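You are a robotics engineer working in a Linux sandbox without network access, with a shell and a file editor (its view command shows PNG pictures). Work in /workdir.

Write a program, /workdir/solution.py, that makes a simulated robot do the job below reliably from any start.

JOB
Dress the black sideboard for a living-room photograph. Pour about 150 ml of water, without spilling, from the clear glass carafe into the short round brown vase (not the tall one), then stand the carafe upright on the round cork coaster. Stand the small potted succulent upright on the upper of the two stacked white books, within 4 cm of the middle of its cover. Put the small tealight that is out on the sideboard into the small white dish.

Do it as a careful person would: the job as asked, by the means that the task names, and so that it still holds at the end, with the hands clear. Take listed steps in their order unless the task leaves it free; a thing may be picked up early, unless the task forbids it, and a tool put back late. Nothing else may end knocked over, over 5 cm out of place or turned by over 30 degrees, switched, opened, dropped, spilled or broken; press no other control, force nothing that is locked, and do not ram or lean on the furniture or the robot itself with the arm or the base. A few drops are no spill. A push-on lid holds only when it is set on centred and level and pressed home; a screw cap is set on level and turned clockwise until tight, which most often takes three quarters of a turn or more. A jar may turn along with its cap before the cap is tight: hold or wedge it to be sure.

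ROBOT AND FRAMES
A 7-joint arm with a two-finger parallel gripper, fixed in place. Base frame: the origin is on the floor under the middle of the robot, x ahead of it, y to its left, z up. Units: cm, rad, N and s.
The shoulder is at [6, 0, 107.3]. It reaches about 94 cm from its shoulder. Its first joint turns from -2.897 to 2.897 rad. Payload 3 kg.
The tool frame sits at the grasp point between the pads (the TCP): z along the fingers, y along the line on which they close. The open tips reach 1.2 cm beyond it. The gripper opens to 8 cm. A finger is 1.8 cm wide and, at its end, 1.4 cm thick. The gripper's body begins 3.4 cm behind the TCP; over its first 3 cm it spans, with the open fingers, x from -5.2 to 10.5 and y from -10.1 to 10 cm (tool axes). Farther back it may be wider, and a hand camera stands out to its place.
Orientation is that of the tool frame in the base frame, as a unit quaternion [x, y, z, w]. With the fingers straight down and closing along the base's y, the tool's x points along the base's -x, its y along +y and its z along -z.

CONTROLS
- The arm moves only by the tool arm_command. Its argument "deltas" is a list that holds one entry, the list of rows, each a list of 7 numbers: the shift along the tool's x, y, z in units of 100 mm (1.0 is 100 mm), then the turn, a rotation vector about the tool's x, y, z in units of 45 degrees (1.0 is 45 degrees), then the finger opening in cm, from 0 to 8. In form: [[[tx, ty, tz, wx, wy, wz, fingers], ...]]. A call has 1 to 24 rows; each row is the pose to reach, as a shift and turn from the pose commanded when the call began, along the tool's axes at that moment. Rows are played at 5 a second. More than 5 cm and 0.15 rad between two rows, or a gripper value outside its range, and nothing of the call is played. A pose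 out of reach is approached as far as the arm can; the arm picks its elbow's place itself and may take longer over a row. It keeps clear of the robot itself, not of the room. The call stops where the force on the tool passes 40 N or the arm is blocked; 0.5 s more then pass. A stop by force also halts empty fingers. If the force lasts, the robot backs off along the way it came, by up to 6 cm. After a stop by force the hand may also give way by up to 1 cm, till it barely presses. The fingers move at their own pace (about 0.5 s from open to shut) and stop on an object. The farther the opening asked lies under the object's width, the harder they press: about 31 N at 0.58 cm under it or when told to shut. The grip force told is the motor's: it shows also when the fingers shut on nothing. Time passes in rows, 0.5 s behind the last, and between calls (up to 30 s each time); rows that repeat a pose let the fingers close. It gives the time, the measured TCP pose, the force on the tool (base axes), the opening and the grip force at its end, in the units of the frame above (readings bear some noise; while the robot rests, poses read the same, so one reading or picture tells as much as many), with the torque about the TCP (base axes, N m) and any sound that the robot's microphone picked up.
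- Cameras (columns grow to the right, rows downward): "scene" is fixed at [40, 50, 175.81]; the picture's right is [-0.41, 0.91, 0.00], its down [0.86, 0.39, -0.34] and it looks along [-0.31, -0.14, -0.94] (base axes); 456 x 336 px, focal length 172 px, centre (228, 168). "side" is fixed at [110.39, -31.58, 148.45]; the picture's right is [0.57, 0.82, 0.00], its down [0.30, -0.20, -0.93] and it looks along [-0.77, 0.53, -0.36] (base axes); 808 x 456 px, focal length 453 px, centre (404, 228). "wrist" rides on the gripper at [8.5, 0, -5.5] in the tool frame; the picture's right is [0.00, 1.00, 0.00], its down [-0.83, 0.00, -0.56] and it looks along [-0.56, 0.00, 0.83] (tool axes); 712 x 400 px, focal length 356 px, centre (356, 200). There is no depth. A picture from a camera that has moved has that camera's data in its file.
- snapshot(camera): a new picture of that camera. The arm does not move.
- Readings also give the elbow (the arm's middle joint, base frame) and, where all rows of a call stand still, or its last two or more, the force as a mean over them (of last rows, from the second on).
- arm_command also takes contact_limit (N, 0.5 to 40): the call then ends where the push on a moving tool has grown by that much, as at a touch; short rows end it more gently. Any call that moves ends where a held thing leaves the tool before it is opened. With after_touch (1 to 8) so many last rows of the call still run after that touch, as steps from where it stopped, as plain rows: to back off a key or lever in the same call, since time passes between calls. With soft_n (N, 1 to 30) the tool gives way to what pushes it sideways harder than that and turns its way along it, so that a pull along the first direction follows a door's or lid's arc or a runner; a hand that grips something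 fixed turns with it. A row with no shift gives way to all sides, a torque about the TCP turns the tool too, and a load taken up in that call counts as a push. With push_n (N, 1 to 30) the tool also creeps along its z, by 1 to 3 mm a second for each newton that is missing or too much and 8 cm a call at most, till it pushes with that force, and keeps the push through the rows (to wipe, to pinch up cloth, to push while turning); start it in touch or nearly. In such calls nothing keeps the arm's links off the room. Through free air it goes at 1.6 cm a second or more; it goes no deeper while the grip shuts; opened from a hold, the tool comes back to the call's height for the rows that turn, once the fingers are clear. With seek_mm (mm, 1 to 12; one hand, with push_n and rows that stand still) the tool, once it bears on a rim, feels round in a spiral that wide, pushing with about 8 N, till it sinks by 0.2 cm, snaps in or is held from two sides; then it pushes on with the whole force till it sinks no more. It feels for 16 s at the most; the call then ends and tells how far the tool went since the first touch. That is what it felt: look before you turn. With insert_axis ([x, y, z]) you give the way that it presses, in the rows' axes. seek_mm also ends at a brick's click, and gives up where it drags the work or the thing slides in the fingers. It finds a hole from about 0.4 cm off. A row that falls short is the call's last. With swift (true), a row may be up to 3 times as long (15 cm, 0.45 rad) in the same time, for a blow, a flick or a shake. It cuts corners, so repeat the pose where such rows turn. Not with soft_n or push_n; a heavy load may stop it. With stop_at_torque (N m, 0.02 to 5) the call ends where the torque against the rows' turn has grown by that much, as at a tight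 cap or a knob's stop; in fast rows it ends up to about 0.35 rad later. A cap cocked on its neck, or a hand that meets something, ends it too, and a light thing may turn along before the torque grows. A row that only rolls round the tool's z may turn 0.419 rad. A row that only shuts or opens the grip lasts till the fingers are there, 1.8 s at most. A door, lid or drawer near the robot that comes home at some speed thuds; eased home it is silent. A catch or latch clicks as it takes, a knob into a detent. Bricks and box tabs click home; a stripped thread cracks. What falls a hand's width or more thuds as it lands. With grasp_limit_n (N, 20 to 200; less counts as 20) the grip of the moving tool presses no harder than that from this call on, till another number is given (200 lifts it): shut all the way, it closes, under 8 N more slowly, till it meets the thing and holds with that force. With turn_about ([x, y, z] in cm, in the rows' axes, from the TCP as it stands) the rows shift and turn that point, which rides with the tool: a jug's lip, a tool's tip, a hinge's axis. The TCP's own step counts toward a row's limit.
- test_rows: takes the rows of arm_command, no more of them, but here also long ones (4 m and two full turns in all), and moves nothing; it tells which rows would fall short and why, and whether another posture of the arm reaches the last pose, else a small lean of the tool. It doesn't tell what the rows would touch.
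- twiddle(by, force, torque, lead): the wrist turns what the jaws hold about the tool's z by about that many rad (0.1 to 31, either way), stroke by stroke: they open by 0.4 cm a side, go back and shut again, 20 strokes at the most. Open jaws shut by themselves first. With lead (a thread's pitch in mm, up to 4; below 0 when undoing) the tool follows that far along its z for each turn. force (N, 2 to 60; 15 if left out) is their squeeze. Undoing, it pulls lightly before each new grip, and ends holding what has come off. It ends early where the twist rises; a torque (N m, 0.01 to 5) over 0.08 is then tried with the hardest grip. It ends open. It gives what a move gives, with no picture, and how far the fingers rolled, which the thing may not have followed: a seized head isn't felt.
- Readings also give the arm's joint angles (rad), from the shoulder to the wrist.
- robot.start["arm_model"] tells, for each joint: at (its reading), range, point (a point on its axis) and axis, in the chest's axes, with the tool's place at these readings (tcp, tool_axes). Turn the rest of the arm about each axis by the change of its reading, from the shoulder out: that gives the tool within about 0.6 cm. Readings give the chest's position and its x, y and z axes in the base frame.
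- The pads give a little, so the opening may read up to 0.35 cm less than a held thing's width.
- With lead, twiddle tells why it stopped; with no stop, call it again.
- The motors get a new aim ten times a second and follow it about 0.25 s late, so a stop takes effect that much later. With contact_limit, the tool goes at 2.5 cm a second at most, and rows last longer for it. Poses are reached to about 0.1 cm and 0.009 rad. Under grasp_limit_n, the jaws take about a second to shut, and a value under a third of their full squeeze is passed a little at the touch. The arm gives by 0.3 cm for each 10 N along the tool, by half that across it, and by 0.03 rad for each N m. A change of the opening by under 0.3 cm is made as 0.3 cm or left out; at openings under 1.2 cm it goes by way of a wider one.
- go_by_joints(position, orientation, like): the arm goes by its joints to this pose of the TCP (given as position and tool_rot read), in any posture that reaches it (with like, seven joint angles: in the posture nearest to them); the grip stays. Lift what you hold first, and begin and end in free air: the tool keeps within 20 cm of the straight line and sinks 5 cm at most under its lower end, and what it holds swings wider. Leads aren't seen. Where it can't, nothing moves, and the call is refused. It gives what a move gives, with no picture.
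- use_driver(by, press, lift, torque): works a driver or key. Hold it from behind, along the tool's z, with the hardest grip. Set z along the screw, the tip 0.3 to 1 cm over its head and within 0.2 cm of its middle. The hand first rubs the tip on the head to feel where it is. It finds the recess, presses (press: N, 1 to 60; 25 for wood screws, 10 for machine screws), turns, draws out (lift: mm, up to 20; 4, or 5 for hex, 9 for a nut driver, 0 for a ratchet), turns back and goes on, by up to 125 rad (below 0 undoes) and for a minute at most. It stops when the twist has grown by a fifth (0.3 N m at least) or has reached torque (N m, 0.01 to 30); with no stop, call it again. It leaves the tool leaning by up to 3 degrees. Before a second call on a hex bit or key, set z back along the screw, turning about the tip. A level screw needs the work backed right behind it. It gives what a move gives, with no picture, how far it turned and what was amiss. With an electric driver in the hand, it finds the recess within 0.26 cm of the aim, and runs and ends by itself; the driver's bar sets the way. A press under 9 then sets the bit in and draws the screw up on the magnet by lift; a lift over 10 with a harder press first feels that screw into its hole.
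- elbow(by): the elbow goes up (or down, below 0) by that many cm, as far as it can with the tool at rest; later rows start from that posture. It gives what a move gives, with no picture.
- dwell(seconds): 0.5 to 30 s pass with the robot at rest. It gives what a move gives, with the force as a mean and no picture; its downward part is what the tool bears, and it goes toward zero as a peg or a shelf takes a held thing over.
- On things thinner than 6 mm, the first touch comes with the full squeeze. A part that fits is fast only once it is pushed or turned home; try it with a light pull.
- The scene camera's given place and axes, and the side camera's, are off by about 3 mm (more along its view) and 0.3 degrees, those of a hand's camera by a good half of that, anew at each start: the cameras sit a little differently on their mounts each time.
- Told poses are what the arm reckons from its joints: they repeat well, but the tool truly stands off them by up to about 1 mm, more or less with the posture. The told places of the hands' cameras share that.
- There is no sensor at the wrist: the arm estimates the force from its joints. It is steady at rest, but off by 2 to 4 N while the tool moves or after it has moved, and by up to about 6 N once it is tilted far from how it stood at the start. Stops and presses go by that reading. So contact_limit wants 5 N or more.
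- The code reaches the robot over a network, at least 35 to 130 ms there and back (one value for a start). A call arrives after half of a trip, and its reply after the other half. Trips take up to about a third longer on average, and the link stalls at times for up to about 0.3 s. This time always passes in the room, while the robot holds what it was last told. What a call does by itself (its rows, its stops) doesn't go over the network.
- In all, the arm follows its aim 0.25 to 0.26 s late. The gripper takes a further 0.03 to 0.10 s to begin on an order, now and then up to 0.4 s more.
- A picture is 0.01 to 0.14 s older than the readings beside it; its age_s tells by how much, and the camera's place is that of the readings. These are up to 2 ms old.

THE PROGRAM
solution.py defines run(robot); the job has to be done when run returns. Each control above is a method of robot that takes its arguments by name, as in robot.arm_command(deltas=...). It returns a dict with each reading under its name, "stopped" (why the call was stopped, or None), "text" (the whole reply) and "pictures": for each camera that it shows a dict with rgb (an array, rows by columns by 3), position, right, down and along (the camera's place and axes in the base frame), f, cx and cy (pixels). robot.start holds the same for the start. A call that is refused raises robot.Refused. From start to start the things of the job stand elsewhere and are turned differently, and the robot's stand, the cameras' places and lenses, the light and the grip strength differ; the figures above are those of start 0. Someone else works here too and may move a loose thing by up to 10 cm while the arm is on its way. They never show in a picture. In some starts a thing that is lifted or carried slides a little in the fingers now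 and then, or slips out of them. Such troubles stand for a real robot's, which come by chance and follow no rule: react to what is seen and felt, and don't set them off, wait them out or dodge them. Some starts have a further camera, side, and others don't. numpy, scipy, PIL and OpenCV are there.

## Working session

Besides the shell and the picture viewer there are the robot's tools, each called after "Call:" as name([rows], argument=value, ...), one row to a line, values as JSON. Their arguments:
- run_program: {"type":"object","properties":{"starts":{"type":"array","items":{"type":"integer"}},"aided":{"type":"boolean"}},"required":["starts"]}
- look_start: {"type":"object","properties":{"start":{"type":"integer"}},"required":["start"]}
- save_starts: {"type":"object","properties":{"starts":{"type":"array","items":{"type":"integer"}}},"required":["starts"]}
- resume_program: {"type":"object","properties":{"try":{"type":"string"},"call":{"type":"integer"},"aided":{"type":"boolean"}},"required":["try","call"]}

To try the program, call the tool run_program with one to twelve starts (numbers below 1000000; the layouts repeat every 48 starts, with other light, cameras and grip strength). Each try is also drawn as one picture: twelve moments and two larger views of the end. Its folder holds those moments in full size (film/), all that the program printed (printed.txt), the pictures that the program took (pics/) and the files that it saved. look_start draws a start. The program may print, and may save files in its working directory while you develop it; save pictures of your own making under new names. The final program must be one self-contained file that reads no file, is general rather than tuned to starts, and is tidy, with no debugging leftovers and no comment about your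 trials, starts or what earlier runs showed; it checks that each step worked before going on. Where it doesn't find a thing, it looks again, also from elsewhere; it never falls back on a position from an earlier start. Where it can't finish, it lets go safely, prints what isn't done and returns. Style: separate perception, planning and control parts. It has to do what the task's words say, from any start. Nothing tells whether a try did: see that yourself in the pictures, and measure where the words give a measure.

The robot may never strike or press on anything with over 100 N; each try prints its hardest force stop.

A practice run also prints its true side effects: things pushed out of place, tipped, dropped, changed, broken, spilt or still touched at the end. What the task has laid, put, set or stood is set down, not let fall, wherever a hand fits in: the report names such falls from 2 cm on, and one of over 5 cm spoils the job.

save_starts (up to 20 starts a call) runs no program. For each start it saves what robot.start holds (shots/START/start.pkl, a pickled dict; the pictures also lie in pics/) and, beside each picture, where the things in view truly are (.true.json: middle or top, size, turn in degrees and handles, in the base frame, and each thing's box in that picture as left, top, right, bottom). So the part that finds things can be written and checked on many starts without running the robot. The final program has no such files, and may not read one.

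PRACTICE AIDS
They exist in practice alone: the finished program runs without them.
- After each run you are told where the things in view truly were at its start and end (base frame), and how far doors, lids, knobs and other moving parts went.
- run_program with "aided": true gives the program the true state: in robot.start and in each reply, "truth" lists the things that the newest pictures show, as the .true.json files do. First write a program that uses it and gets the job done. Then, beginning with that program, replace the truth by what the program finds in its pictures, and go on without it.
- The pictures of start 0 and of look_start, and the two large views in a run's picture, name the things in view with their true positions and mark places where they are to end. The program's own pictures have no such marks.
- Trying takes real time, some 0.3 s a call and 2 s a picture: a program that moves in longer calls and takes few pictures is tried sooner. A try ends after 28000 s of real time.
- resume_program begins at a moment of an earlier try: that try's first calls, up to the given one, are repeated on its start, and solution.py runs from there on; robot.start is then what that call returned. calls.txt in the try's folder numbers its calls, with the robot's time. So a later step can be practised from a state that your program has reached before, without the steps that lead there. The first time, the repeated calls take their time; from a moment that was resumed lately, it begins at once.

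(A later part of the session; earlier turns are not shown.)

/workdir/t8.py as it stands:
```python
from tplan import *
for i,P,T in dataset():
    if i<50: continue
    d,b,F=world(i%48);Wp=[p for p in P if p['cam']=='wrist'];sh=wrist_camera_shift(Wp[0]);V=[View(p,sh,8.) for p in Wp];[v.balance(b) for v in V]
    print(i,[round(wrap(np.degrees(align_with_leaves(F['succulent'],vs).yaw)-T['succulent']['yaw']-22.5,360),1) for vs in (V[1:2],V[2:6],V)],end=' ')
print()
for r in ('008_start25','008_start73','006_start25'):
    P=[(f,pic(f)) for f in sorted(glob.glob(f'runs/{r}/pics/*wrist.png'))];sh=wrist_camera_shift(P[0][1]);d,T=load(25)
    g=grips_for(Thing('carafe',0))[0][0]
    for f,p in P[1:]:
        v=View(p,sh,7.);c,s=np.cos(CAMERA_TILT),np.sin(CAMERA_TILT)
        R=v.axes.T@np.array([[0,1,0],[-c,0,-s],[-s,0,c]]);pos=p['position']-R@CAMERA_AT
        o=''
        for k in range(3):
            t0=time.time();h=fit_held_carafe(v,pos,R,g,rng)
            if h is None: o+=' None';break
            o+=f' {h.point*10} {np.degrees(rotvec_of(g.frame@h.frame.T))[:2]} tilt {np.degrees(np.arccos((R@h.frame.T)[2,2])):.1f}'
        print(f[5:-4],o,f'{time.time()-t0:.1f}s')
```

```bash
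cd /workdir && cat src/c_plan.py
```

```text
# ======================================================================================
# Planning
# ======================================================================================

# Balls round the gripper's body, its camera and the last link: centre in the tool frame, and radius.
HAND_BALLS = np.array(
    [(0, y, -8.0, 3.0) for y in np.linspace(-7.4, 7.4, 6)]
    + [(0, y, -5.3, 2.2) for y in np.linspace(-8.2, 8.2, 6)]
    + [(a * x, b * y, z, radius) for a in (-1, 1) for b in (-1, 1)
       for x, y, z, radius in ((1.9, 9.2, -9.5, 1.2), (1.1, 9.2, -4.6, 1.2), (1.8, 7.0, -12.3, 2.1))]
    + [(-4.2, y, z, 1.4) for y in (-1.2, 1.2) for z in (-5.6, -7.2)]
    + [(9.2, -0.9, -6.6, 1.9), (9.2, 0.9, -6.6, 1.9), (5.5, 0, -8.3, 1.5)]
    + [(0, 0, z, 4.7) for z in (-12.5, -15.5, -19, -22, -25)])
ARM_RADII = np.array([8.0, 8.0, 8.5, 8.5, 7.5, 7.5, 5.5, 5.2, 5.1, 5.2, 5.3])
POSTS = (((6, 0), 9.0, 116.0), ((-16, 17), 4.0, 150.0))  # the robot's base and mast: axis, radius, top
HEAD, HEAD_RADIUS = np.array([-14.0, 17.0, 155.0]), 11.0
WALLS = BOARD_HALF + [13.0, 2.4]  # from the middle of the sideboard, along and across it
FAR = 12.0               # a clearance beyond which nothing matters
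STRAIGHT_ELBOW = 0.5     # reading of the fourth joint at full stretch

HELD_WIDTHS = {"carafe": (6.3, 7.4), "succulent": (7.4, 7.87), "tealight": (3.2, 4.1)}  # openings of a sound grip
LOOK_TILT, READY_TILT, LAST_TILT = np.radians([58, 70, 102])


class Kinematics:
    """The arm's geometry, for many postures at once."""

    def __init__(self, start):
        model, chest = start["arm_model"], np.array(start["chest position"], float)
        self.reference = np.array(model["at"])
        self.axes, self.points = unit(model["axis"]), np.array(model["point"]) + chest
        self.low, self.high = np.array(model["range"]).T
        self.low[3] = STRAIGHT_ELBOW
        self.tcp = np.array(model["tcp"]) + chest
        self.frame = Rotation.from_matrix(np.array(model["tool_axes"]).T).as_matrix()
        self.shoulder = self.points[1]

    def chain(self, joints):
        """Tool positions, tool frames, joint points and joint axes."""
        change = np.atleast_2d(joints) - self.reference
        rotation, shift = np.tile(np.eye(3), (len(change), 1, 1)), np.zeros((len(change), 3))
        points, axes = np.empty((2, len(change), 7, 3))
        for j, angle in enumerate(change.T[..., None, None]):
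            points[:, j], axes[:, j] = rotation @ self.points[j] + shift, rotation @ self.axes[j]
            cross = np.cross(np.eye(3), self.axes[j])
            rotation = rotation @ (np.eye(3) + np.sin(angle) * cross + (1 - np.cos(angle)) * (cross @ cross))
            shift = points[:, j] - rotation @ self.points[j]
        return rotation @ self.tcp + shift, rotation @ self.frame, points, axes

    def solve(self, positions, frames, seeds, rounds=50):
        """Postures near the seeds that reach the poses, and whether they do."""
        joints = np.array(seeds, float)
        for left in range(rounds, -1, -1):
            tcp, frame, points, axes = self.chain(joints)
            error = np.hstack([(positions - tcp) / 30, rotvec_of(frames @ frame.transpose(0, 2, 1))])
            size = np.linalg.norm(error, axis=1)
            if left == 0 or size.max() < 1e-3:
                return joints, size < 4e-3
            rates = np.concatenate([np.cross(axes, tcp[:, None] - points) / 30, axes], 2)
            damping = (1e-4 + 0.02 * np.minimum(size, 1) ** 2)[:, None, None] * np.eye(6)
            step = (rates @ np.linalg.solve(rates.transpose(0, 2, 1) @ rates + damping, error[..., None]))[..., 0]
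            step /= np.maximum(1, 2 * np.abs(step).max(1, keepdims=True))
            joints = np.clip(joints + step, self.low + 0.03, self.high - 0.03)

    def postures(self, positions, frames, count, random):
        """Elbow-up postures for the poses, with the index of the pose that each one reaches."""
        index = np.repeat(np.arange(len(positions)), count)
        seeds = random.uniform([-0.9, -0.6, -0.9, 1.2, -2.0, 1.0, -3.0], [0.9, 1.0, 0.9, 2.6, 2.0, 2.8, 1.5],
                               (len(index), 7))
        seeds[::3, [0, 2, 4]] *= 0.2
        seeds[1::3, :3] *= 1.7
        seeds[:, 0] += bearing((positions[index] - self.shoulder).T)
        joints, reached = self.solve(positions[index], frames[index], seeds)
        return joints[reached], index[reached]

    def track(self, joints, positions, frames):
        """The postures that the arm takes along tool paths, and the indices of the paths that it can follow."""
        postures, alive = np.empty(positions.shape[:2] + (7,)), np.arange(len(joints))
        for step in range(positions.shape[1]):
            moved, reached = self.solve(positions[alive, step], frames[alive, step], joints, rounds=3)
            good = reached & (np.abs(moved - joints).max(1) < 0.5)
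            alive, joints = alive[good], moved[good]
            postures[alive, step] = joints
            if not len(alive):
                break
        return postures[alive], alive

    def margin(self, joints):
        return np.minimum(joints - self.low, self.high - joints).min(-1)

    def balls(self, joints):
        """Centres and radii of balls round the arm, from the shoulder to the wrist."""
        points, axes = self.chain(joints)[2:]
        shoulder, elbow, wrist = points[:, 1], points[:, 3], points[:, 4]
        upper, hinge, fore, side = axes[:, 2], axes[:, 3], axes[:, 4], axes[:, 5]
        arm = np.stack([shoulder + 13 * upper, shoulder + 22 * upper, elbow + 5 * hinge, elbow - 5 * hinge,
                        wrist - 29 * fore, wrist - 22 * fore, wrist - 15 * fore + 6 * side,
                        wrist - 7 * fore + 8 * side, wrist + 8.5 * side, wrist + 4 * side, wrist], 1)
        return arm, ARM_RADII


def carried(balls, positions, frames):
    """Centres and radii of balls that ride on the tool."""
    return positions[..., None, :] + balls[:, :3] @ np.swapaxes(frames, -1, -2), balls[:, 3]


def finger_balls(opening):
    return np.array([(0, side * (opening / 2 + out), z, radius)
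                     for side in (-1, 1) for out, z, radius in ((0.7, 0.2, 1.1), (1.2, -2.0, 1.5))])


@dataclass(frozen=True, eq=False)
class Room:
    """What the robot has to keep clear of."""
    board: Board
    things: list

    def without(self, *names):
        return Room(self.board, [thing for thing in self.things if thing.name not in names])

    def clearance(self, centres, radii, top=True):
        """The least gap between a set of balls and the walls, the things and, if asked, the sideboard."""
        local = self.board.local(centres)
        gap = np.minimum(WALLS[1] - local[..., 1], WALLS[0] - np.abs(local[..., 0]))
        if top:
            gap = np.minimum(gap, box_distance(local, *BOARD_HALF, 0))
        x, y, z = np.ascontiguousarray(np.moveaxis(centres, -1, 0))
        for thing in self.things:
            reach = radii + FAR + thing.shape.reach
            near = ((x - thing.foot[0]) ** 2 + (y - thing.foot[1]) ** 2 < reach ** 2) \
                & (z < thing.foot[2] + thing.shape.height + FAR + radii)
            gap[near] = np.minimum(gap[near], thing.distance(centres[near]))
        return np.minimum((gap - radii).min(-1), FAR)

    def arm_clearance(self, kinematics, joints):
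        """The same for whole postures, which also have to keep off the robot's own base, mast and head."""
        centres, radii = kinematics.balls(joints.reshape(-1, 7))
        own = np.linalg.norm(centres - HEAD, axis=-1) - HEAD_RADIUS
        for axis, radius, top in POSTS:
            beside = np.linalg.norm(centres[..., :2] - axis, axis=-1) - radius
            own = np.minimum(own, np.hypot(np.maximum(beside, 0), np.maximum(centres[..., 2] - top, 0)))
        beyond_upper_arm = (own - radii)[:, 2:].min(1)
        return np.minimum(self.clearance(centres, radii), beyond_upper_arm).reshape(joints.shape[:-1])


def attitude(keys):
    """A key is a thing's foot, its yaw and its tilt about its own x; this gives the thing's axes."""
    yaw, tilt = keys[..., 3], keys[..., 4, None]
    left = heading(yaw + np.pi / 2)
    return np.stack([heading(yaw), left * np.cos(tilt) + UP * np.sin(tilt),
                     UP * np.cos(tilt) - left * np.sin(tilt)], -1)


def shifted(key, shift):
    return key + np.r_[shift, 0, 0]


@dataclass(frozen=True, eq=False)
class Grip:
    """How the tool holds a thing: the TCP and the tool's axes in the thing's own frame."""
    name: str
    point: np.ndarray
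    frame: np.ndarray
    opening: float = OPEN

    def poses(self, keys):
        axes = attitude(keys)
        return keys[..., :3] + axes @ self.point, axes @ self.frame

    def key_at(self, position, frame):
        axes = frame @ self.frame.T
        key = np.array([0, 0, 0, bearing(axes[:, 0]), np.arctan2(axes[2, 1], axes[2, 2])])
        return shifted(key, position - attitude(key) @ self.point)

    def backed_off(self, key, back, up=0.0):
        return shifted(key, up * UP - back * self.poses(key)[1][:, 2])

    def raised(self, key, rise):
        """Higher by `rise`; a hand that leans over the thing draws it up along the fingers at first."""
        fingers = self.poses(key)[1][:, 2]
        return self.backed_off(key, min(rise, 8) / -fingers[2], max(rise - 8, 0)) if fingers[2] < -0.5 \
            else shifted(key, rise * UP)

    def in_tool(self, points):
        return (points - self.point) @ self.frame

    @cached_property
    def load(self):
        """Balls round the held thing and the fingers on it, in the tool frame."""
        shape = SHAPES[self.name]
        size = min(0.4 * shape.radius, shape.height / 2)
        heights = np.linspace(size, shape.height - size, int(shape.height / 6) + 1)
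        centres = np.vstack([ring(np.interp(z, *shape.profile.T) - size, z, 5) for z in heights])
        balls = np.column_stack([self.in_tool(centres), np.full(len(centres), 1.3 * size)])
        return np.vstack([balls, finger_balls(HELD_WIDTHS[self.name][1])])


def grips_for(thing):
    """Ways to hold a thing: the grip, the yaws that it may be taken at, and a cost."""
    def grip(height, pitch, roll, behind, opening=OPEN):
        return Grip(thing.name, np.array([-behind, 0, height]), tool_frame(0, np.radians(pitch), roll), opening)

    if thing.name == "carafe":
        return [(grip(20.0, 0, 0, 0.3), np.radians(np.arange(0, 360, 15)), 0)]
    if thing.name == "succulent":
        # The pot is wider than the fingers open; the base of the rosette fits across its narrow sides.
        return [(grip(8.1, *lean), thing.yaw + np.radians(np.arange(0, 360, 45)), cost) for *lean, cost in
                ((90, np.pi, 0, 0), (90, np.pi, 0.7, 5), (82, np.pi, 0.5, 10), (82, 0, 0.5, 10))]
    return [(grip(1.9, *lean, opening=5.6), np.radians(np.arange(0, 360, 12)), cost) for *lean, cost in
            ((90, np.pi, 0, 0), (80, np.pi, 0.2, 2), (71, np.pi, 0.5, 4), (75, 0, 0.3, 4), (63, np.pi, 0.65, 6),
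             (60, 0, 0.6, 6))]


def pour_key(vase, yaw, side, tilt, back=0.0, up=0.0):
    """The tilted carafe with its lip over the vase's mouth, or drawn back from there; side 1 pours to the right."""
    height, radius = SHAPES["carafe"].profile[-1]
    key = np.array([0, 0, 0, yaw, side * tilt])
    over_mouth = vase.shape.height + 2.7 + 5.2 * np.cos(tilt) + up
    back += 0.7 + 2.5 * max(np.cos(tilt) - 0.15, 0)  # the gripper's lower end passes close by the vase's neck
    lip = vase.foot + over_mouth * UP + 1.5 * side * heading(yaw + np.pi / 2) - back * heading(yaw)
    return shifted(key, lip - attitude(key) @ [0, -side * radius, height])


def pour_stations(vase, yaw, side):
    """The carafe upright short of the vase, tilted so that the camera sees past it, and ready to pour."""
    return [pour_key(vase, yaw, side, 0.0, back=17, up=11), pour_key(vase, yaw, side, LOOK_TILT, back=17, up=5),
            pour_key(vase, yaw, side, READY_TILT, up=2)]


def spread(corners, counts):
    """Keys along straight pieces between the corners, without the first corner."""
    return np.vstack([a + (b - a) * np.arange(1, n + 1)[:, None] / n for a, b, n in zip(corners, corners[1:], counts)])


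@dataclass(frozen=True, eq=False)
class Route:
    """A way through the stages of handling one thing, as far as it has been planned."""
    grip: Grip
    first: np.ndarray   # posture at the beginning
    joints: np.ndarray  # posture at the end
    key: np.ndarray     # the thing at the end
    cost: float = 0.0
    stages: tuple = ()  # what was chosen for each stage


def grouped(routes):
    """Routes by the key that they end at."""
    groups = {}
    for route in routes:
        groups.setdefault(tuple(route.key.round(3)), []).append(route)
    return [(group[0].key, group) for group in groups.values()]


def tightness(gaps):
    return np.maximum(1 - gaps / 4, 0) ** 2 + np.maximum(1 - gaps / 1.5, 0) ** 2


class Planner:
    """Searches stage by stage for tool paths that the arm can follow without touching anything."""

    def __init__(self, kinematics, room, random):
        self.kinematics, self.room, self.random = kinematics, room, random

    def hand_gap(self, grip, keys, loaded=True, support=None):
        """The clearance of the hand, its fingers and what they hold."""
        poses, room = grip.poses(keys), self.room.without(grip.name)
        gaps = room.clearance(*carried(HAND_BALLS, *poses))
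        for balls, when in ((grip.load, loaded), (finger_balls(grip.opening), np.logical_not(loaded))):
            if np.any(when):
                tips = room.without(support).clearance(*carried(balls, *poses), top=False)
                gaps = np.minimum(gaps, np.where(when, tips, FAR))
        return gaps

    def extend(self, options, keep, support=None, empty_steps=0):
        """The best of some options, each a route with its next choice, that choice's keys and its cost."""
        if not options:
            return []
        routes, choices, keys, costs = zip(*options)
        grip, keys = routes[0].grip, np.array(keys)
        postures, alive = self.kinematics.track(np.array([route.joints for route in routes]), *grip.poses(keys))
        strain = np.maximum(1 - self.kinematics.margin(postures) / 0.35, 0) ** 2
        effort = np.array([routes[i].cost + costs[i] for i in alive]) + 3 * strain.max(1) + 3 * strain.mean(1) \
            + 0.2 * np.abs(np.diff(postures, axis=1)).max(2).sum(1)
        best, order, loaded = {}, np.argsort(effort), np.arange(keys.shape[1])[::-1] >= empty_steps
        for batch in (order[n:n + 40] for n in range(0, len(order), 40)):
            if sum(route.cost < effort[batch[0]] + 2 for route in best.values()) >= keep:
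                break
            gaps = np.minimum(self.room.without(grip.name).arm_clearance(self.kinematics, postures[batch]),
                              self.hand_gap(grip, keys[alive[batch]], loaded, support))
            totals = effort[batch] + 4 * tightness(gaps).max(1) + 10 * tightness(gaps).mean(1)
            for n, gap, cost in zip(batch, gaps, totals):
                i, kind = alive[n], tuple(np.rint(postures[n, -1] / 0.5))
                free = gap.min() > 0.3 or (loaded[0] and gap.min() > -0.5 and gap[3:].min() > 0.3)
                if free and (kind not in best or cost < best[kind].cost):
                    best[kind] = replace(routes[i], joints=postures[n, -1], key=keys[i, -1], cost=cost,
                                         stages=routes[i].stages + (choices[i],))
        return sorted(best.values(), key=lambda route: route.cost)[:keep]

    def handle(self, thing, joints, rest):
        """The best whole route for a thing, or None; `rest` takes routes on from the grasp to their end."""
        found = []
        for grip, yaws, cost in grips_for(thing):
            if not any(route.cost < cost + 3 for route in found):
                found += rest(self.take(thing, grip, yaws, joints, cost))
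        return min(found, key=lambda route: route.cost, default=None)

    def take(self, thing, grip, yaws, joints, cost):
        """Routes that come in on a thing; the stage is its keys at the stand-off, close by and at the grasp."""
        stand_offs = ((18, 3), (10, 14)) if thing.name == "carafe" else ((17, 0), (6, 6))
        grasps = np.array([np.r_[thing.foot, yaw, 0] for yaw in yaws])
        ways = [(grip.backed_off(key, *far), grip.backed_off(key, 6), key)
                for key in grasps[self.hand_gap(grip, grasps, loaded=False) > 0.3] for far in stand_offs]
        if not ways:
            return []
        options = []
        starts = grip.poses(np.array(ways)[:, 0])
        for posture, i in zip(*self.kinematics.postures(*starts, 1500 // len(ways), self.random)):
            extra = cost + 2 * (i % 2) + 0.15 * np.abs(posture - joints).max()
            options.append((Route(grip, posture, posture, ways[i][0]), ways[i],
                            spread(ways[i][:1] + ways[i], (1, 4, 3)), extra))
        return self.extend(options, keep=50 if thing.name == "carafe" else 16, empty_steps=8)

    def swing(self, grip, start, end, height, inward):
        """Keys that rise to a height above the top, swing round the shoulder, bent inward, and sink to the end."""
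        ends = np.array([grip.raised(key, max(TOP + height - key[2], 0)) for key in (start, end)])
        out, share = (ends[:, :2] - self.kinematics.shoulder[:2]) @ [1, 1j], np.arange(1, 19) / 18
        arc = out[0] * (out[1] / out[0]) ** share
        arc *= 1 - inward * (1 - (2 * share - 1) ** 4) / np.abs(arc)
        across = spread(ends, (len(share),))
        across[:, :2] = np.column_stack([arc.real, arc.imag]) + self.kinematics.shoulder[:2]
        return np.vstack([spread((start, ends[0]), (3,)), across, spread((ends[1], end), (3,))])

    def swings(self, grip, start, end, support=None, keep=3):
        """The lowest swings on which the hand is free, if possible above the sideboard, with their costs."""
        ways = np.array([self.swing(grip, start, end, height, inward)
                         for height in (3, 6, 10, 14, 22, 29) for inward in (0, 9, 18, -7)])
        gaps = self.hand_gap(grip, ways[:, 2:-2], support=support)
        beyond = (np.abs(self.room.board.local(ways[..., :3])[..., :2]) > BOARD_HALF).any(2)
        length = np.linalg.norm(np.diff(ways[..., :3], axis=1), axis=2).sum(1)
        costs = 0.1 * (ways[..., 2].mean(1) - TOP) + 2 * beyond.mean(1) + 0.02 * length
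        totals = (costs + 4 * tightness(gaps).max(1) + 10 * tightness(gaps).mean(1)).round(6)
        return [(ways[i], costs[i]) for i in np.unique(totals, return_index=True)[1] if gaps[i, 1:].min() > 0.3][:keep]

    def yaw_from_radial(self, key):
        return wrap(key[3] - bearing(key[:3] - self.kinematics.shoulder))

    def turned(self, start, foot, change):
        """The yaw at `foot` that lies `change` off what a plain swing from the start would give."""
        before, after = (bearing(point - self.kinematics.shoulder) for point in (start[:3], foot))
        return start[3] + wrap(after - before) + change

    def pour(self, routes, vase):
        """Routes that go on through pouring; the stage is the way there, and the yaw and side to pour at."""
        if not routes:
            return []
        grip, pours = routes[0].grip, []
        for yaw in np.radians(np.arange(0, 360, 12)):
            for side in (-1, 1):
                stations = pour_stations(vase, yaw, side)
                keys = spread(stations + [pour_key(vase, yaw, side, LAST_TILT)] + stations[::-1], (5, 5, 3, 3, 5, 5))
                if self.hand_gap(grip, keys).min() > 1 \
                        and len(self.kinematics.postures(*grip.poses(keys[12:13]), 12, self.random)[0]):
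                    pours.append((side, keys))
        options = []
        for start, group in grouped(routes):
            for side, keys in pours:
                change = self.yaw_from_radial(keys[-1]) - self.yaw_from_radial(start)
                keys = keys.copy()
                keys[:, 3] = yaw = self.turned(start, keys[-1, :3], change)
                for way, cost in self.swings(grip, start, keys[-1], keep=2):
                    options += [(route, (way, yaw, side), np.vstack([way, keys]), cost) for route in group]
        return self.extend(options, keep=30)

    def put(self, routes, spot, support, leeway=0.0):
        """Routes that go on to set the thing on a spot and leave it; the stage is the way there and the last key."""
        options = []
        for start, group in grouped(routes):
            grip, ends = group[0].grip, []
            for change in np.radians(np.arange(-180, 181, 15)):
                shifts = np.vstack([np.zeros(3), ring(leeway, 0, 8)])
                keys = np.array([np.r_[spot + shift, self.turned(start, spot, change), 0] for shift in shifts])
                gaps = self.hand_gap(grip, keys, loaded=False, support=support)
                costs = 8 * tightness(gaps) + 2.5 * shifts.any(1)
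                if gaps[costs.argmin()] > 0.3:
                    ends.append((costs.min() + 0.5 * abs(change), keys[costs.argmin()], 2.5 * (costs.argmin() > 0)))
            for _, end, aside in sorted(ends, key=lambda entry: entry[0])[:9]:
                over = grip.raised(end, 4)
                down_and_away = spread((over, end, grip.backed_off(end, 8)), (1, 3))
                for way, cost in self.swings(grip, start, over, support):
                    options += [(route, (way, end), np.vstack([way, down_and_away]), cost + aside) for route in group]
        return self.extend(options, keep=1, support=support, empty_steps=4)

    def viewpoints(self, target, joints):
        """Postures from which the wrist camera has a free view of a point, the handiest first."""
        radial = bearing(target - self.kinematics.shoulder)
        positions, frames = [], []
        for steep in np.radians([85, 65, 48]):
            for yaw in radial + np.radians([0, -40, 40, -80, 80]):
                eye = target - 34 * tool_frame(yaw, steep)[:, 2]
                sight = np.linspace(target, eye, 12)[3:]
                if all(thing.distance(sight).min() > 2 for thing in self.room.things):
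                    for frame in (tool_frame(yaw, steep + CAMERA_TILT, np.pi), tool_frame(yaw, steep - CAMERA_TILT)):
                        positions.append(eye - frame @ CAMERA_AT)
                        frames.append(frame)
        return self.reachable(np.array(positions), np.array(frames), joints) if positions else []

    def reachable(self, positions, frames, joints):
        """A roomy posture for each of the poses that has one, the nearest first."""
        postures, index = self.kinematics.postures(positions, frames, 18, self.random)
        if not len(postures):
            return []
        good = (self.free_gap(postures) > 4) & (self.kinematics.margin(postures) > 0.12)
        chosen = {}
        for n in np.argsort(np.linalg.norm(postures - joints, axis=1) + 0.5 * np.abs(postures[:, 2])):
            if good[n]:
                chosen.setdefault(index[n], postures[n])
        return list(chosen.values())

    def free_gap(self, joints):
        """The clearance of postures with open, empty fingers."""
        hand = carried(np.vstack([HAND_BALLS, finger_balls(OPEN)]), *self.kinematics.chain(joints.reshape(-1, 7))[:2])
        return np.minimum(self.room.arm_clearance(self.kinematics, joints),
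                          self.room.clearance(*hand).reshape(joints.shape[:-1]))

    def travel(self, start, goal):
        """Postures through which the empty hand gets to the goal by its joints, or None."""
        ends, count = np.array([start, goal]), 150
        tcp, frame = self.kinematics.chain(ends)[:2]
        vias = []
        for n in (0, 1):
            rise, back, inward = self.random.uniform(0, [[28], [12], [0.3]], (3, count))[..., None]
            lifted = tcp[n] + rise * UP - back * frame[n, :, 2] + inward * (self.kinematics.shoulder - tcp[n]) * [1, 1, 0]
            postures = self.kinematics.solve(lifted, frame[n], np.tile(ends[n], (count, 1)), rounds=8)[0]
            postures[count // 2:] += self.random.normal(0, 0.3, (count - count // 2, 7))
            vias.append(np.vstack([ends[n], np.clip(postures, self.kinematics.low + 0.1, self.kinematics.high - 0.1)]))
        vias[0][1::5], vias[1][2::5] = start, goal
        ways = [(start, first, second, goal) for first, second in zip(*vias)]
        paths = np.array([spread(way, (8, 26, 8)) for way in ways])
        gaps, (start_gap, goal_gap) = self.free_gap(paths), self.free_gap(ends)
        to_start, to_goal = (np.linalg.norm(paths - end, axis=2) for end in ends)
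        needed = np.minimum(3, np.minimum(start_gap - 0.5 + 4 * to_start, goal_gap - 0.5 + 4 * to_goal))
        steps = np.linalg.norm(np.diff(paths, axis=1, prepend=paths[:, :1]), axis=2)
        cost = np.where((gaps > needed).all(1), (steps * (1 + 8 * (1 - gaps / FAR) ** 2)).sum(1), np.inf)
        cost[0] -= 0.4
        if not np.isfinite(cost.min()):
            return None
        way = ways[cost.argmin()]
        return spread(way, [int(np.ceil(np.abs(b - a).max() / 1.1)) for a, b in zip(way, way[1:])])
```

```bash
cd /workdir && cat dev/mot0.py; cat solution.py | head -220; cat ed.py; cat tplan.py; cat level.py; ls; ls runs; ls dev
```

```text
np.set_printoptions(precision=2,suppress=True,linewidth=200)
class Arm:
    def __init__(self, robot):
        self.robot = robot; self.last = robot.start; self.truth = {}
        self.note(robot.start)
        self.cp, self.cR = self.p.copy(), self.R.copy()
        self.grip = 8. if robot.start['grip_force'] < 1 else 0.
    def note(self, r):
        if 'position' in r:
            self.last = r
            self.p = np.array(r['position']); self.R = Rot.from_quat(r['tool_rot']).as_matrix(); self.q = np.array(r['joint angles'])
        t = r.get('truth')
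        if t:
            for x in (t['things'] if isinstance(t, dict) else t): self.truth[x['name']] = x
        return r
    def show(self, tag=''):
        r = self.last
        print(tag, 't', r['time_s'], 'p', self.p, 'F', r['force'], 'M', r['moment'], 'w', r['width'], r['grip_force'], 'q', self.q, (r['stopped'] or '')[:60])
    def play(self, poses, **kw):
        for i in range(0, len(poses), 24):
            part = poses[i:i + 24]
            rows = [[*(self.cR.T @ (p - self.cp) / 10), *(Rot.from_matrix(self.cR.T @ R).as_rotvec() / (np.pi / 4)), self.grip] for p, R in part]
            r = self.note(self.robot.arm_command(deltas=[[[float(v) for v in x] for x in rows]], **kw))
            if r['stopped']:
                self.cp, self.cR = self.p.copy(), self.R.copy(); return r
            self.cp, self.cR = part[-1]
        return r
    def line(self, p, R=None, step=3., rstep=0.12, hold=0, **kw):
        p = np.array(p, float); R = self.cR if R is None else R
        w = Rot.from_matrix(self.cR.T @ R).as_rotvec()
        n = int(max(1, np.ceil(np.linalg.norm(p - self.cp) / step), np.ceil(np.linalg.norm(w) / rstep)))
        return self.play([(self.cp + (p - self.cp) * s, self.cR @ Rot.from_rotvec(w * s).as_matrix()) for s in list(np.arange(1, n + 1) / n) + [1.] * hold], **kw)
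    def fingers(self, w, **kw):
        self.grip = w
        return self.play([(self.cp, self.cR)] * 4, **kw)
    def joints(self, p, R, like=None):
        kw = {} if like is None else dict(like=[float(v) for v in like])
        r = self.note(self.robot.go_by_joints(position=[float(v) for v in p], orientation=Rot.from_matrix(R).as_quat().tolist(), **kw))
        self.cp, self.cR = (self.p.copy(), self.R.copy()) if r['stopped'] else (np.array(p, float), R)
        return r
    def snap(self, cam='wrist'):
        return self.note(self.robot.snapshot(camera=cam))
import numpy as np, time, pickle
from scipy.spatial.transform import Rotation as Rot

UP = np.array([0., 0., 1.])
def unit(v):
    v = np.asarray(v, float)
    return v / np.linalg.norm(v)
def turn(axis, angle):
    return Rot.from_rotvec(unit(axis) * angle).as_matrix()
def heading(a):
    return np.array([np.cos(a), np.sin(a), 0.])
def tool_frame(yaw, pitch, roll=0.):
    """Fingers along `yaw`, pitched down by `pitch`, camera on top at roll 0."""
    z = heading(yaw) * np.cos(pitch) - UP * np.sin(pitch)
    x = heading(yaw) * np.sin(pitch) + UP * np.cos(pitch)
    return np.column_stack([x, np.cross(z, x), z]) @ turn(UP, roll)

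class Kin:
    def __init__(self, start):
        m = start['arm_model']
        chest = np.array(start['chest position'], float)
        self.q0 = np.array(m['at'])
        self.axes = np.array([unit(a) for a in m['axis']])
        self.points = np.array(m['point']) + chest
        self.lo, self.hi = np.array(m['range']).T
        self.tcp = np.array(m['tcp']) + chest
        self.R0 = Rot.from_matrix(np.array(m['tool_axes']).T).as_matrix()
        self.K = np.array([np.cross(np.eye(3), a) for a in self.axes])
    def chain(self, q):
        q = np.atleast_2d(q) - self.q0
        n = len(q)
        R = np.tile(np.eye(3), (n, 1, 1)); t = np.zeros((n, 3))
        P = np.empty((n, 7, 3)); A = np.empty((n, 7, 3))
        for j in range(7):
            P[:, j] = R @ self.points[j] + t
            A[:, j] = R @ self.axes[j]
            K = self.K[j]
            R = R @ (np.eye(3) + np.sin(q[:, j])[:, None, None] * K + (1 - np.cos(q[:, j]))[:, None, None] * (K @ K))
            t = P[:, j] - R @ self.points[j]
        return R @ self.tcp + t, R @ self.R0, P, A
    def solve(self, p, R, seeds, iters=60, margin=0.03):
        q = np.array(np.atleast_2d(seeds), float)
        for it in range(iters):
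            pos, rot, P, A = self.chain(q)
            e = np.concatenate([(p - pos) / 30., Rot.from_matrix(R @ rot.transpose(0, 2, 1)).as_rotvec()], 1)
            err = np.linalg.norm(e, axis=1)
            if err.max() < 5e-4: break
            J = np.concatenate([np.cross(A, pos[:, None] - P) / 30., A], 2).transpose(0, 2, 1)
            for _ in range(2):
                dq = (J.transpose(0, 2, 1) @ np.linalg.solve(J @ J.transpose(0, 2, 1) + (1e-4 + 0.02 * np.minimum(err, 1) ** 2)[:, None, None] * np.eye(6), e[..., None]))[..., 0]
                stuck = ((q <= self.lo + margin) & (dq < 0)) | ((q >= self.hi - margin) & (dq > 0))
                if not stuck.any(): break
                J = J * ~stuck[:, None, :]
            dq *= np.minimum(1, 0.5 / (np.abs(dq).max(1, keepdims=True) + 1e-9))
            q = np.clip(q + dq, self.lo + margin, self.hi - margin)
        return q, err < 3e-3

np.set_printoptions(precision=2,suppress=True,linewidth=200)
class Arm:
    def __init__(self, robot):
        self.robot = robot; self.last = robot.start; self.truth = {}
        self.note(robot.start)
        self.cp, self.cR = self.p.copy(), self.R.copy()
        self.grip = 8. if robot.start['grip_force'] < 1 else 0.
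    def note(self, r):
        if 'position' in r:
            self.last = r
            self.p = np.array(r['position']); self.R = Rot.from_quat(r['tool_rot']).as_matrix(); self.q = np.array(r['joint angles'])
        t = r.get('truth')
        if t:
            for x in (t['things'] if isinstance(t, dict) else t): self.truth[x['name']] = x
        return r
    def show(self, tag=''):
        r = self.last
        print(tag, 't', r['time_s'], 'p', self.p, 'F', r['force'], 'M', r['moment'], 'w', r['width'], r['grip_force'], 'q', self.q, (r['stopped'] or '')[:60])
    def play(self, poses, **kw):
        for i in range(0, len(poses), 24):
            part = poses[i:i + 24]
            rows = [[*(self.cR.T @ (p - self.cp) / 10), *(Rot.from_matrix(self.cR.T @ R).as_rotvec() / (np.pi / 4)), self.grip] for p, R in part]
            r = self.note(self.robot.arm_command(deltas=[[[float(v) for v in x] for x in rows]], **kw))
            if r['stopped']:
                self.cp, self.cR = self.p.copy(), self.R.copy(); return r
            self.cp, self.cR = part[-1]
        return r
    def line(self, p, R=None, step=3., rstep=0.12, hold=0, **kw):
        p = np.array(p, float); R = self.cR if R is None else R
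        w = Rot.from_matrix(self.cR.T @ R).as_rotvec()
        n = int(max(1, np.ceil(np.linalg.norm(p - self.cp) / step), np.ceil(np.linalg.norm(w) / rstep)))
        return self.play([(self.cp + (p - self.cp) * s, self.cR @ Rot.from_rotvec(w * s).as_matrix()) for s in list(np.arange(1, n + 1) / n) + [1.] * hold], **kw)
    def fingers(self, w, **kw):
        self.grip = w
        return self.play([(self.cp, self.cR)] * 4, **kw)
    def joints(self, p, R, like=None):
        kw = {} if like is None else dict(like=[float(v) for v in like])
        r = self.note(self.robot.go_by_joints(position=[float(v) for v in p], orientation=Rot.from_matrix(R).as_quat().tolist(), **kw))
        self.cp, self.cR = (self.p.copy(), self.R.copy()) if r['stopped'] else (np.array(p, float), R)
        return r
    def snap(self, cam='wrist'):
        return self.note(self.robot.snapshot(camera=cam))

def run(robot):
    a = Arm(robot); k = Kin(robot.start); sh = np.array([6., 0, 0]); T = []
    def snap():
        a.snap(); T.append(dict(a.truth))
    def view(eye, target):
        d = unit(target - eye); yaw = np.arctan2(*(eye - sh)[1::-1]) if d[2] < -0.98 else np.arctan2(d[1], d[0])
        R = tool_frame(yaw, np.arctan2(-d[2], d @ heading(yaw)) + np.radians(34), np.pi)
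        return eye - R @ [8.5, 0, -5.5], R
    Q = []
    def go(p, R):
        q0 = a.q; a.line(p, R, step=4.5, rstep=0.14, hold=1); Q.append((q0, p, R, a.q, a.last['stopped'])); snap()
    s = np.array(a.truth['succulent']['centre'])
    go(*view(s + [0, 0, 33], s))
    for b in np.radians([-35, 10, 50, 90]):
        go(sh + 30 * heading(b) + [0, 0, 148], tool_frame(b, np.pi / 2, np.pi))
    v = np.array(a.truth['round vase']['centre']); b = np.arctan2(v[1], v[0] - 6)
    for db in (0.25, -0.2):
        go(*view(sh + 48 * heading(b + db) + [0, 0, 144], v))
    pickle.dump((T, Q), open('truth.pkl', 'wb'))
def sub(f,a,b):
    s=open(f).read(); assert s.count(a)==1,(f,a,s.count(a)); open(f,'w').write(s.replace(a,b))
def between(f,a,b,new):
    s=open(f).read(); i=s.index(a); j=s.index(b,i) if b else len(s); open(f,'w').write(s[:i]+new+s[j:])
A,B,C,D='src/a_head.py','src/b_perc.py','src/c_plan.py','src/d_ctrl.py'
import sys,time
from util import *
exec(''.join(open(f'src/{f}.py').read() for f in ('a_head','b_perc','c_plan')))
np.set_printoptions(precision=1,suppress=True,linewidth=220)
W=pickle.load(open('w36.pkl','rb'));W.update({k%48:v for k,v in pickle.load(open('w12.pkl','rb')).items()})
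N={'books':'travel guide','vase':'round vase','dish':'trinket dish'}
rng=np.random.default_rng(0)
def world(i):
    d,T=load(i);b=Board(*W[i][0]);F={n:Thing(n,*a) for n,a in W[i][1].items()}
    for n in ('carafe','vase'): F[n]=Thing(n,np.r_[T[N.get(n,n)]['centre'][:2],TOP])
    F['succulent']=replace(F['succulent'],yaw=np.radians(T['succulent']['yaw']+22.5))
    return d,b,F
if __name__=='__main__':
  for i in sorted(W):
    if not eval(sys.argv[1]): continue
    d,b,F=world(i);k=Kinematics(d);q=np.array(d['joint angles']);s=f'{i}'
    for n,sup,h in (('carafe','coaster',.6),('succulent','books',6),('tealight','dish',.4)):
        P=Planner(k,Room(b,list(F.values())),rng);t0=time.time()
        lee={'coaster':.4,'books':1.5,'dish':.8}[sup]
        r=P.handle(F[n],q,lambda r:P.put(P.pour(r,F['vase']) if n=='carafe' else r,F[sup].foot+h*UP,sup,lee))
        s+=f' | {n[:3]}'
        if r:
            tr=P.travel(q,r.first);q=r.joints
            s+=f' g{P.hand_gap(r.grip,r.stages[0][-1][None],False)[0]:.1f},{P.hand_gap(r.grip,r.stages[-1][-1][None],False,sup)[0]:.1f}'
            s+=f' c{r.cost:.1f} p{np.degrees(np.arcsin(-r.grip.frame[2,2])):.0f} y{np.degrees(P.yaw_from_radial(r.stages[0][-1])):.0f}'
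            if n=='carafe': s+=f'>{np.degrees(P.yaw_from_radial(r.stages[1][0][-1])):.0f}s{r.stages[1][2]}'
            s+=f'>{np.degrees(P.yaw_from_radial(r.stages[-1][-1])):.0f} h{r.stages[-1][0][:,2].max()-TOP:.0f} tr{None if tr is None else len(tr)}'
        else: s+=' FAIL'
        s+=f' {time.time()-t0:.0f}s'
        F[n]=replace(F[n],foot=F[sup].foot+h*UP)
    print(s,flush=True)
from tplan import *
def level(p,sh,c,z0=TOP,half=50):
    v=View(p,sh,8.);t=Finder('carafe',[v],[]);th=t.refine(t.refine(Thing('carafe',np.r_[c[:2],z0]),1.6,.1),.15,.03)
    a=bearing(v.eye-th.foot)+np.radians(np.arange(-half,half,.5));z=np.arange(9,-1,-1/40)
    q=v.project(th.foot+5.4*heading(a)+z[:,None,None]*UP)[0].astype(np.float32)
    im=cv2.remap(np.ascontiguousarray(v.rgb[...,::-1]),q[...,0],q[...,1],cv2.INTER_CUBIC)
    g=np.median(np.gradient(cv2.GaussianBlur(im.astype(np.float32).mean(2),(0,0),2),axis=0),1)
    pk=[(round(float(z[k]),2),round(float(g[k]),1)) for k in range(1,len(z)-1) if abs(g[k])>.25 and abs(g[k])>=max(abs(g[k-1]),abs(g[k+1]))]
    im=np.uint8(np.clip((im-np.percentile(im,2))*255./(np.percentile(im,98)-np.percentile(im,2)),0,255))
    for h in range(9): cv2.putText(im,f'-{h}',(0,(9-h)*40+4),0,.4,(0,0,255))
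    return im,pk
if __name__=='__main__':
    ims=[]
    for r,items in (('008_start25',(('003',[43.1,-.4]),('085',[42.7,-.6]))),('008_start73',(('003',[43.1,0]),('086',[43.2,1.1])))):
        sh=wrist_camera_shift(pic(f'runs/{r}/pics/000_wrist.png'))
        for n,c in items:
            im,pk=level(pic(f'runs/{r}/pics/{n}_wrist.png'),sh,np.array(c));ims.append(im);print(r,n,pk)
    montage(ims,4,'v/a.jpg',1.3)
dev
ed.py
level.py
mont.py
pics
runs
shots
solution.py
src
start0
summ.py
t1.py
t2.py
t3.py
t4.py
t5.py
t6.py
t7.py
t8.py
t9.py
tp.py
tplan.py
util.py
v
w12.pkl
w36.pkl
003_start25
004_start25
005_start25
006_start25
007_start25
007_start73
008_start25
008_start73
009_start101
009_start104
009_start106
009_start111
009_start114
009_start115
009_start117
009_start120
009_start128
009_start131
009_start96
009_start97
e1.py
e2.py
kin0.py
mot0.py
```

```bash
cd /workdir && cat util.py; cat tp.py; cat mont.py; export OMP_NUM_THREADS=1 OPENBLAS_NUM_THREADS=1; python3 t8.py 2>/dev/null | head -1
```

```text
import pickle,json,numpy as np,cv2,os,glob
from mont import montage
def load(i):
    d=pickle.load(open(f'shots/{i}/start.pkl','rb'))
    T={}
    for c in d['pictures']:
        for x in json.load(open(f'shots/{i}/pics/000_{c}.true.json'))['things']:
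            T[x['name']]=x
    return d,T
def proj(p,X):
    X=np.asarray(X,float)-p['position']
    z=X@np.asarray(p['along'])
    return np.stack([p['cx']+p['f']*(X@np.asarray(p['right']))/z,p['cy']+p['f']*(X@np.asarray(p['down']))/z],-1)
def elev(p,c,z0,W,H,s=30,grid=True):
    c=np.array([c[0],c[1],z0]);v=c-p['position'];v[2]=0;v/=np.linalg.norm(v);r=np.array([v[1],-v[0],0])
    u,h=np.meshgrid(np.arange(-W*s,W*s)/s,np.arange(H*s,-3*s,-1)/s)
    X=c+u[...,None]*r+h[...,None]*np.array([0,0,1.])
    q=proj(p,X).astype(np.float32)-0.5
    im=cv2.remap(np.ascontiguousarray(p['rgb'][...,::-1]),q[...,0],q[...,1],cv2.INTER_CUBIC)
    if grid:
        for a in range(-W,W):
            for b in range(-2,H):
                cv2.circle(im,(int((a+W)*s),int((H-b)*s)),1 if (a%5 or b%5) else 3,(0,0,255),-1)
    return im
def ortho(p,z,x0,x1,y0,y1,s=4):
    # picture: up = +x, left = +y
    Y,X=np.meshgrid(np.arange(y1*s,y0*s,-1)/s,np.arange(x1*s,x0*s,-1)/s)
    P=np.stack([X,Y,np.full_like(X,z)],-1)
    q=proj(p,P).astype(np.float32)-0.5
    q[(P-p['position'])@p['along']<1]=-9
    return cv2.remap(np.ascontiguousarray(p['rgb'][...,::-1]),q[...,0],q[...,1],cv2.INTER_CUBIC)
def pic(f):
    p=json.load(open(f[:-4]+'.json'))
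    for k in ('position','right','down','along'): p[k]=np.array(p[k])
    p['rgb']=cv2.imread(f)[...,::-1].copy()
    return p
def circ(c,r,n=90):
    a=np.linspace(0,2*np.pi,n,endpoint=False)
    return np.asarray(c,float)+r*np.stack([np.cos(a),np.sin(a),0*a],1)
def zoom(p,box,s,curves=(),gain=1,cols=((0,0,255),(0,255,0),(255,128,0),(0,255,255),(255,0,255))):
    x0,y0,x1,y1=box
    im=cv2.resize(np.ascontiguousarray(p['rgb'][y0:y1,x0:x1,::-1]),None,fx=s,fy=s,interpolation=cv2.INTER_CUBIC)
    im=np.clip(im*float(gain),0,255).astype(np.uint8)
    for k,c in enumerate(curves):
        for u,v in proj(p,c):
            if np.isfinite(u) and abs(u)<1e4 and abs(v)<1e4: cv2.circle(im,(int((u-x0)*s),int((v-y0)*s)),1,cols[k%len(cols)],-1)
    return im
def ray(p,u,v):
    d=p['along']+p['right']*(u-p['cx'])/p['f']+p['down']*(v-p['cy'])/p['f'];return d/np.linalg.norm(d)
def tri(obs):
    A=np.zeros((3,3));b=np.zeros(3)
    for p,u,v in obs:
        d=ray(p,u,v);M=np.eye(3)-np.outer(d,d);A+=M;b+=M@p['position']
    return np.linalg.solve(A,b)
def dataset():
    out=[]
    for i in range(36):
        d,T=load(i);out.append((i,[dict(p,cam=c) for c,p in d['pictures'].items()],T))
    for r in sorted(glob.glob('runs/009_*')):
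        T=pickle.load(open(r+'/truth.pkl','rb'))[0][-1]
        out.append((int(r.split('start')[1]),[dict(pic(f),cam=f[:-4].split('_')[-1]) for f in sorted(glob.glob(r+'/pics/*.png'))],T))
    return out
import sys,time
from util import *
exec(open('src/a_head.py').read()+open('src/b_perc.py').read())
np.set_printoptions(precision=1,suppress=True,linewidth=220)
N={'books':'travel guide','vase':'round vase','dish':'trinket dish'}
W={}
for i,P,T in dataset():
    if not eval(sys.argv[1]): continue
    t0=time.time()
    sh=wrist_camera_shift([p for p in P if p['cam']=='wrist'][0])
    V=[View(p,sh,8.) if p['cam']=='wrist' else View(p) for p in P if p['cam']!='side' or i<36]
    b=find_board(V)
    if b is None: print(i,'NO BOARD');continue
    for v in V: v.balance(b)
    F={};s=''
    for n in SHAPES:
        t=find_anywhere(n,V,b,list(F.values()))
        if t is None: s+=f' {n[:4]} NONE';continue
        F[n]=t;tr=T.get(N.get(n,n))
        s+=f' {n[:4]} '+(f"{np.linalg.norm(t.foot[:2]-tr['centre'][:2]):.2f}" if tr else str(b.local(t.foot)[:2].round().astype(int)))+f'/{t.quality*100:.0f}'+(f' {np.degrees(t.yaw):.1f}' if n=='radio' else '')
    print(i,f'{np.degrees(b.yaw):.1f}',b.local(np.array([6,0,0]))[:2],s,f'{time.time()-t0:.0f}s')
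    W[i]=((b.middle,b.yaw),{n:(t.foot,t.yaw) for n,t in F.items()})
if len(sys.argv)>2: pickle.dump(W,open(sys.argv[2],'wb'))
import sys,cv2,numpy as np
def montage(ims,cols,out,scale=1):
    h=max(i.shape[0] for i in ims);w=max(i.shape[1] for i in ims)
    rows=(len(ims)+cols-1)//cols
    M=np.zeros((rows*h,cols*w,3),np.uint8)
    for k,i in enumerate(ims):
        M[k//cols*h:k//cols*h+i.shape[0],k%cols*w:k%cols*w+i.shape[1]]=i
    if scale!=1: M=cv2.resize(M,None,fx=scale,fy=scale,interpolation=cv2.INTER_AREA if scale<1 else cv2.INTER_CUBIC)
    cv2.imwrite(out,M)
if __name__=='__main__':
    montage([cv2.imread(f) for f in sys.argv[4:]],int(sys.argv[2]),sys.argv[1],float(sys.argv[3]))
101 [np.float64(-0.5), np.float64(-0.5), np.float64(-0.5)] 104 [np.float64(-0.5), np.float64(0.5), np.float64(-0.5)] 106 [np.float64(-0.5), np.float64(0.5), np.float64(-0.5)] 111 [np.float64(-0.5), np.float64(-0.5), np.float64(-0.5)] 114 [np.float64(-0.5), np.float64(0.5), np.float64(-0.5)] 115 [np.float64(-0.5), np.float64(-1.5), np.float64(-0.5)] 117 [np.float64(0.5), np.float64(0.5), np.float64(0.5)] 120 [np.float64(-0.5), np.float64(-0.5), np.float64(-0.5)] 128 [np.float64(-0.5), np.float64(-0.5), np.float64(-0.5)] 131 [np.float64(0.5), np.float64(0.5), np.float64(0.5)] 96 [np.float64(0.5), np.float64(-0.5), np.float64(0.5)] 97 [np.float64(-0.5), np.float64(-0.5), np.float64(-0.5)] 
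```

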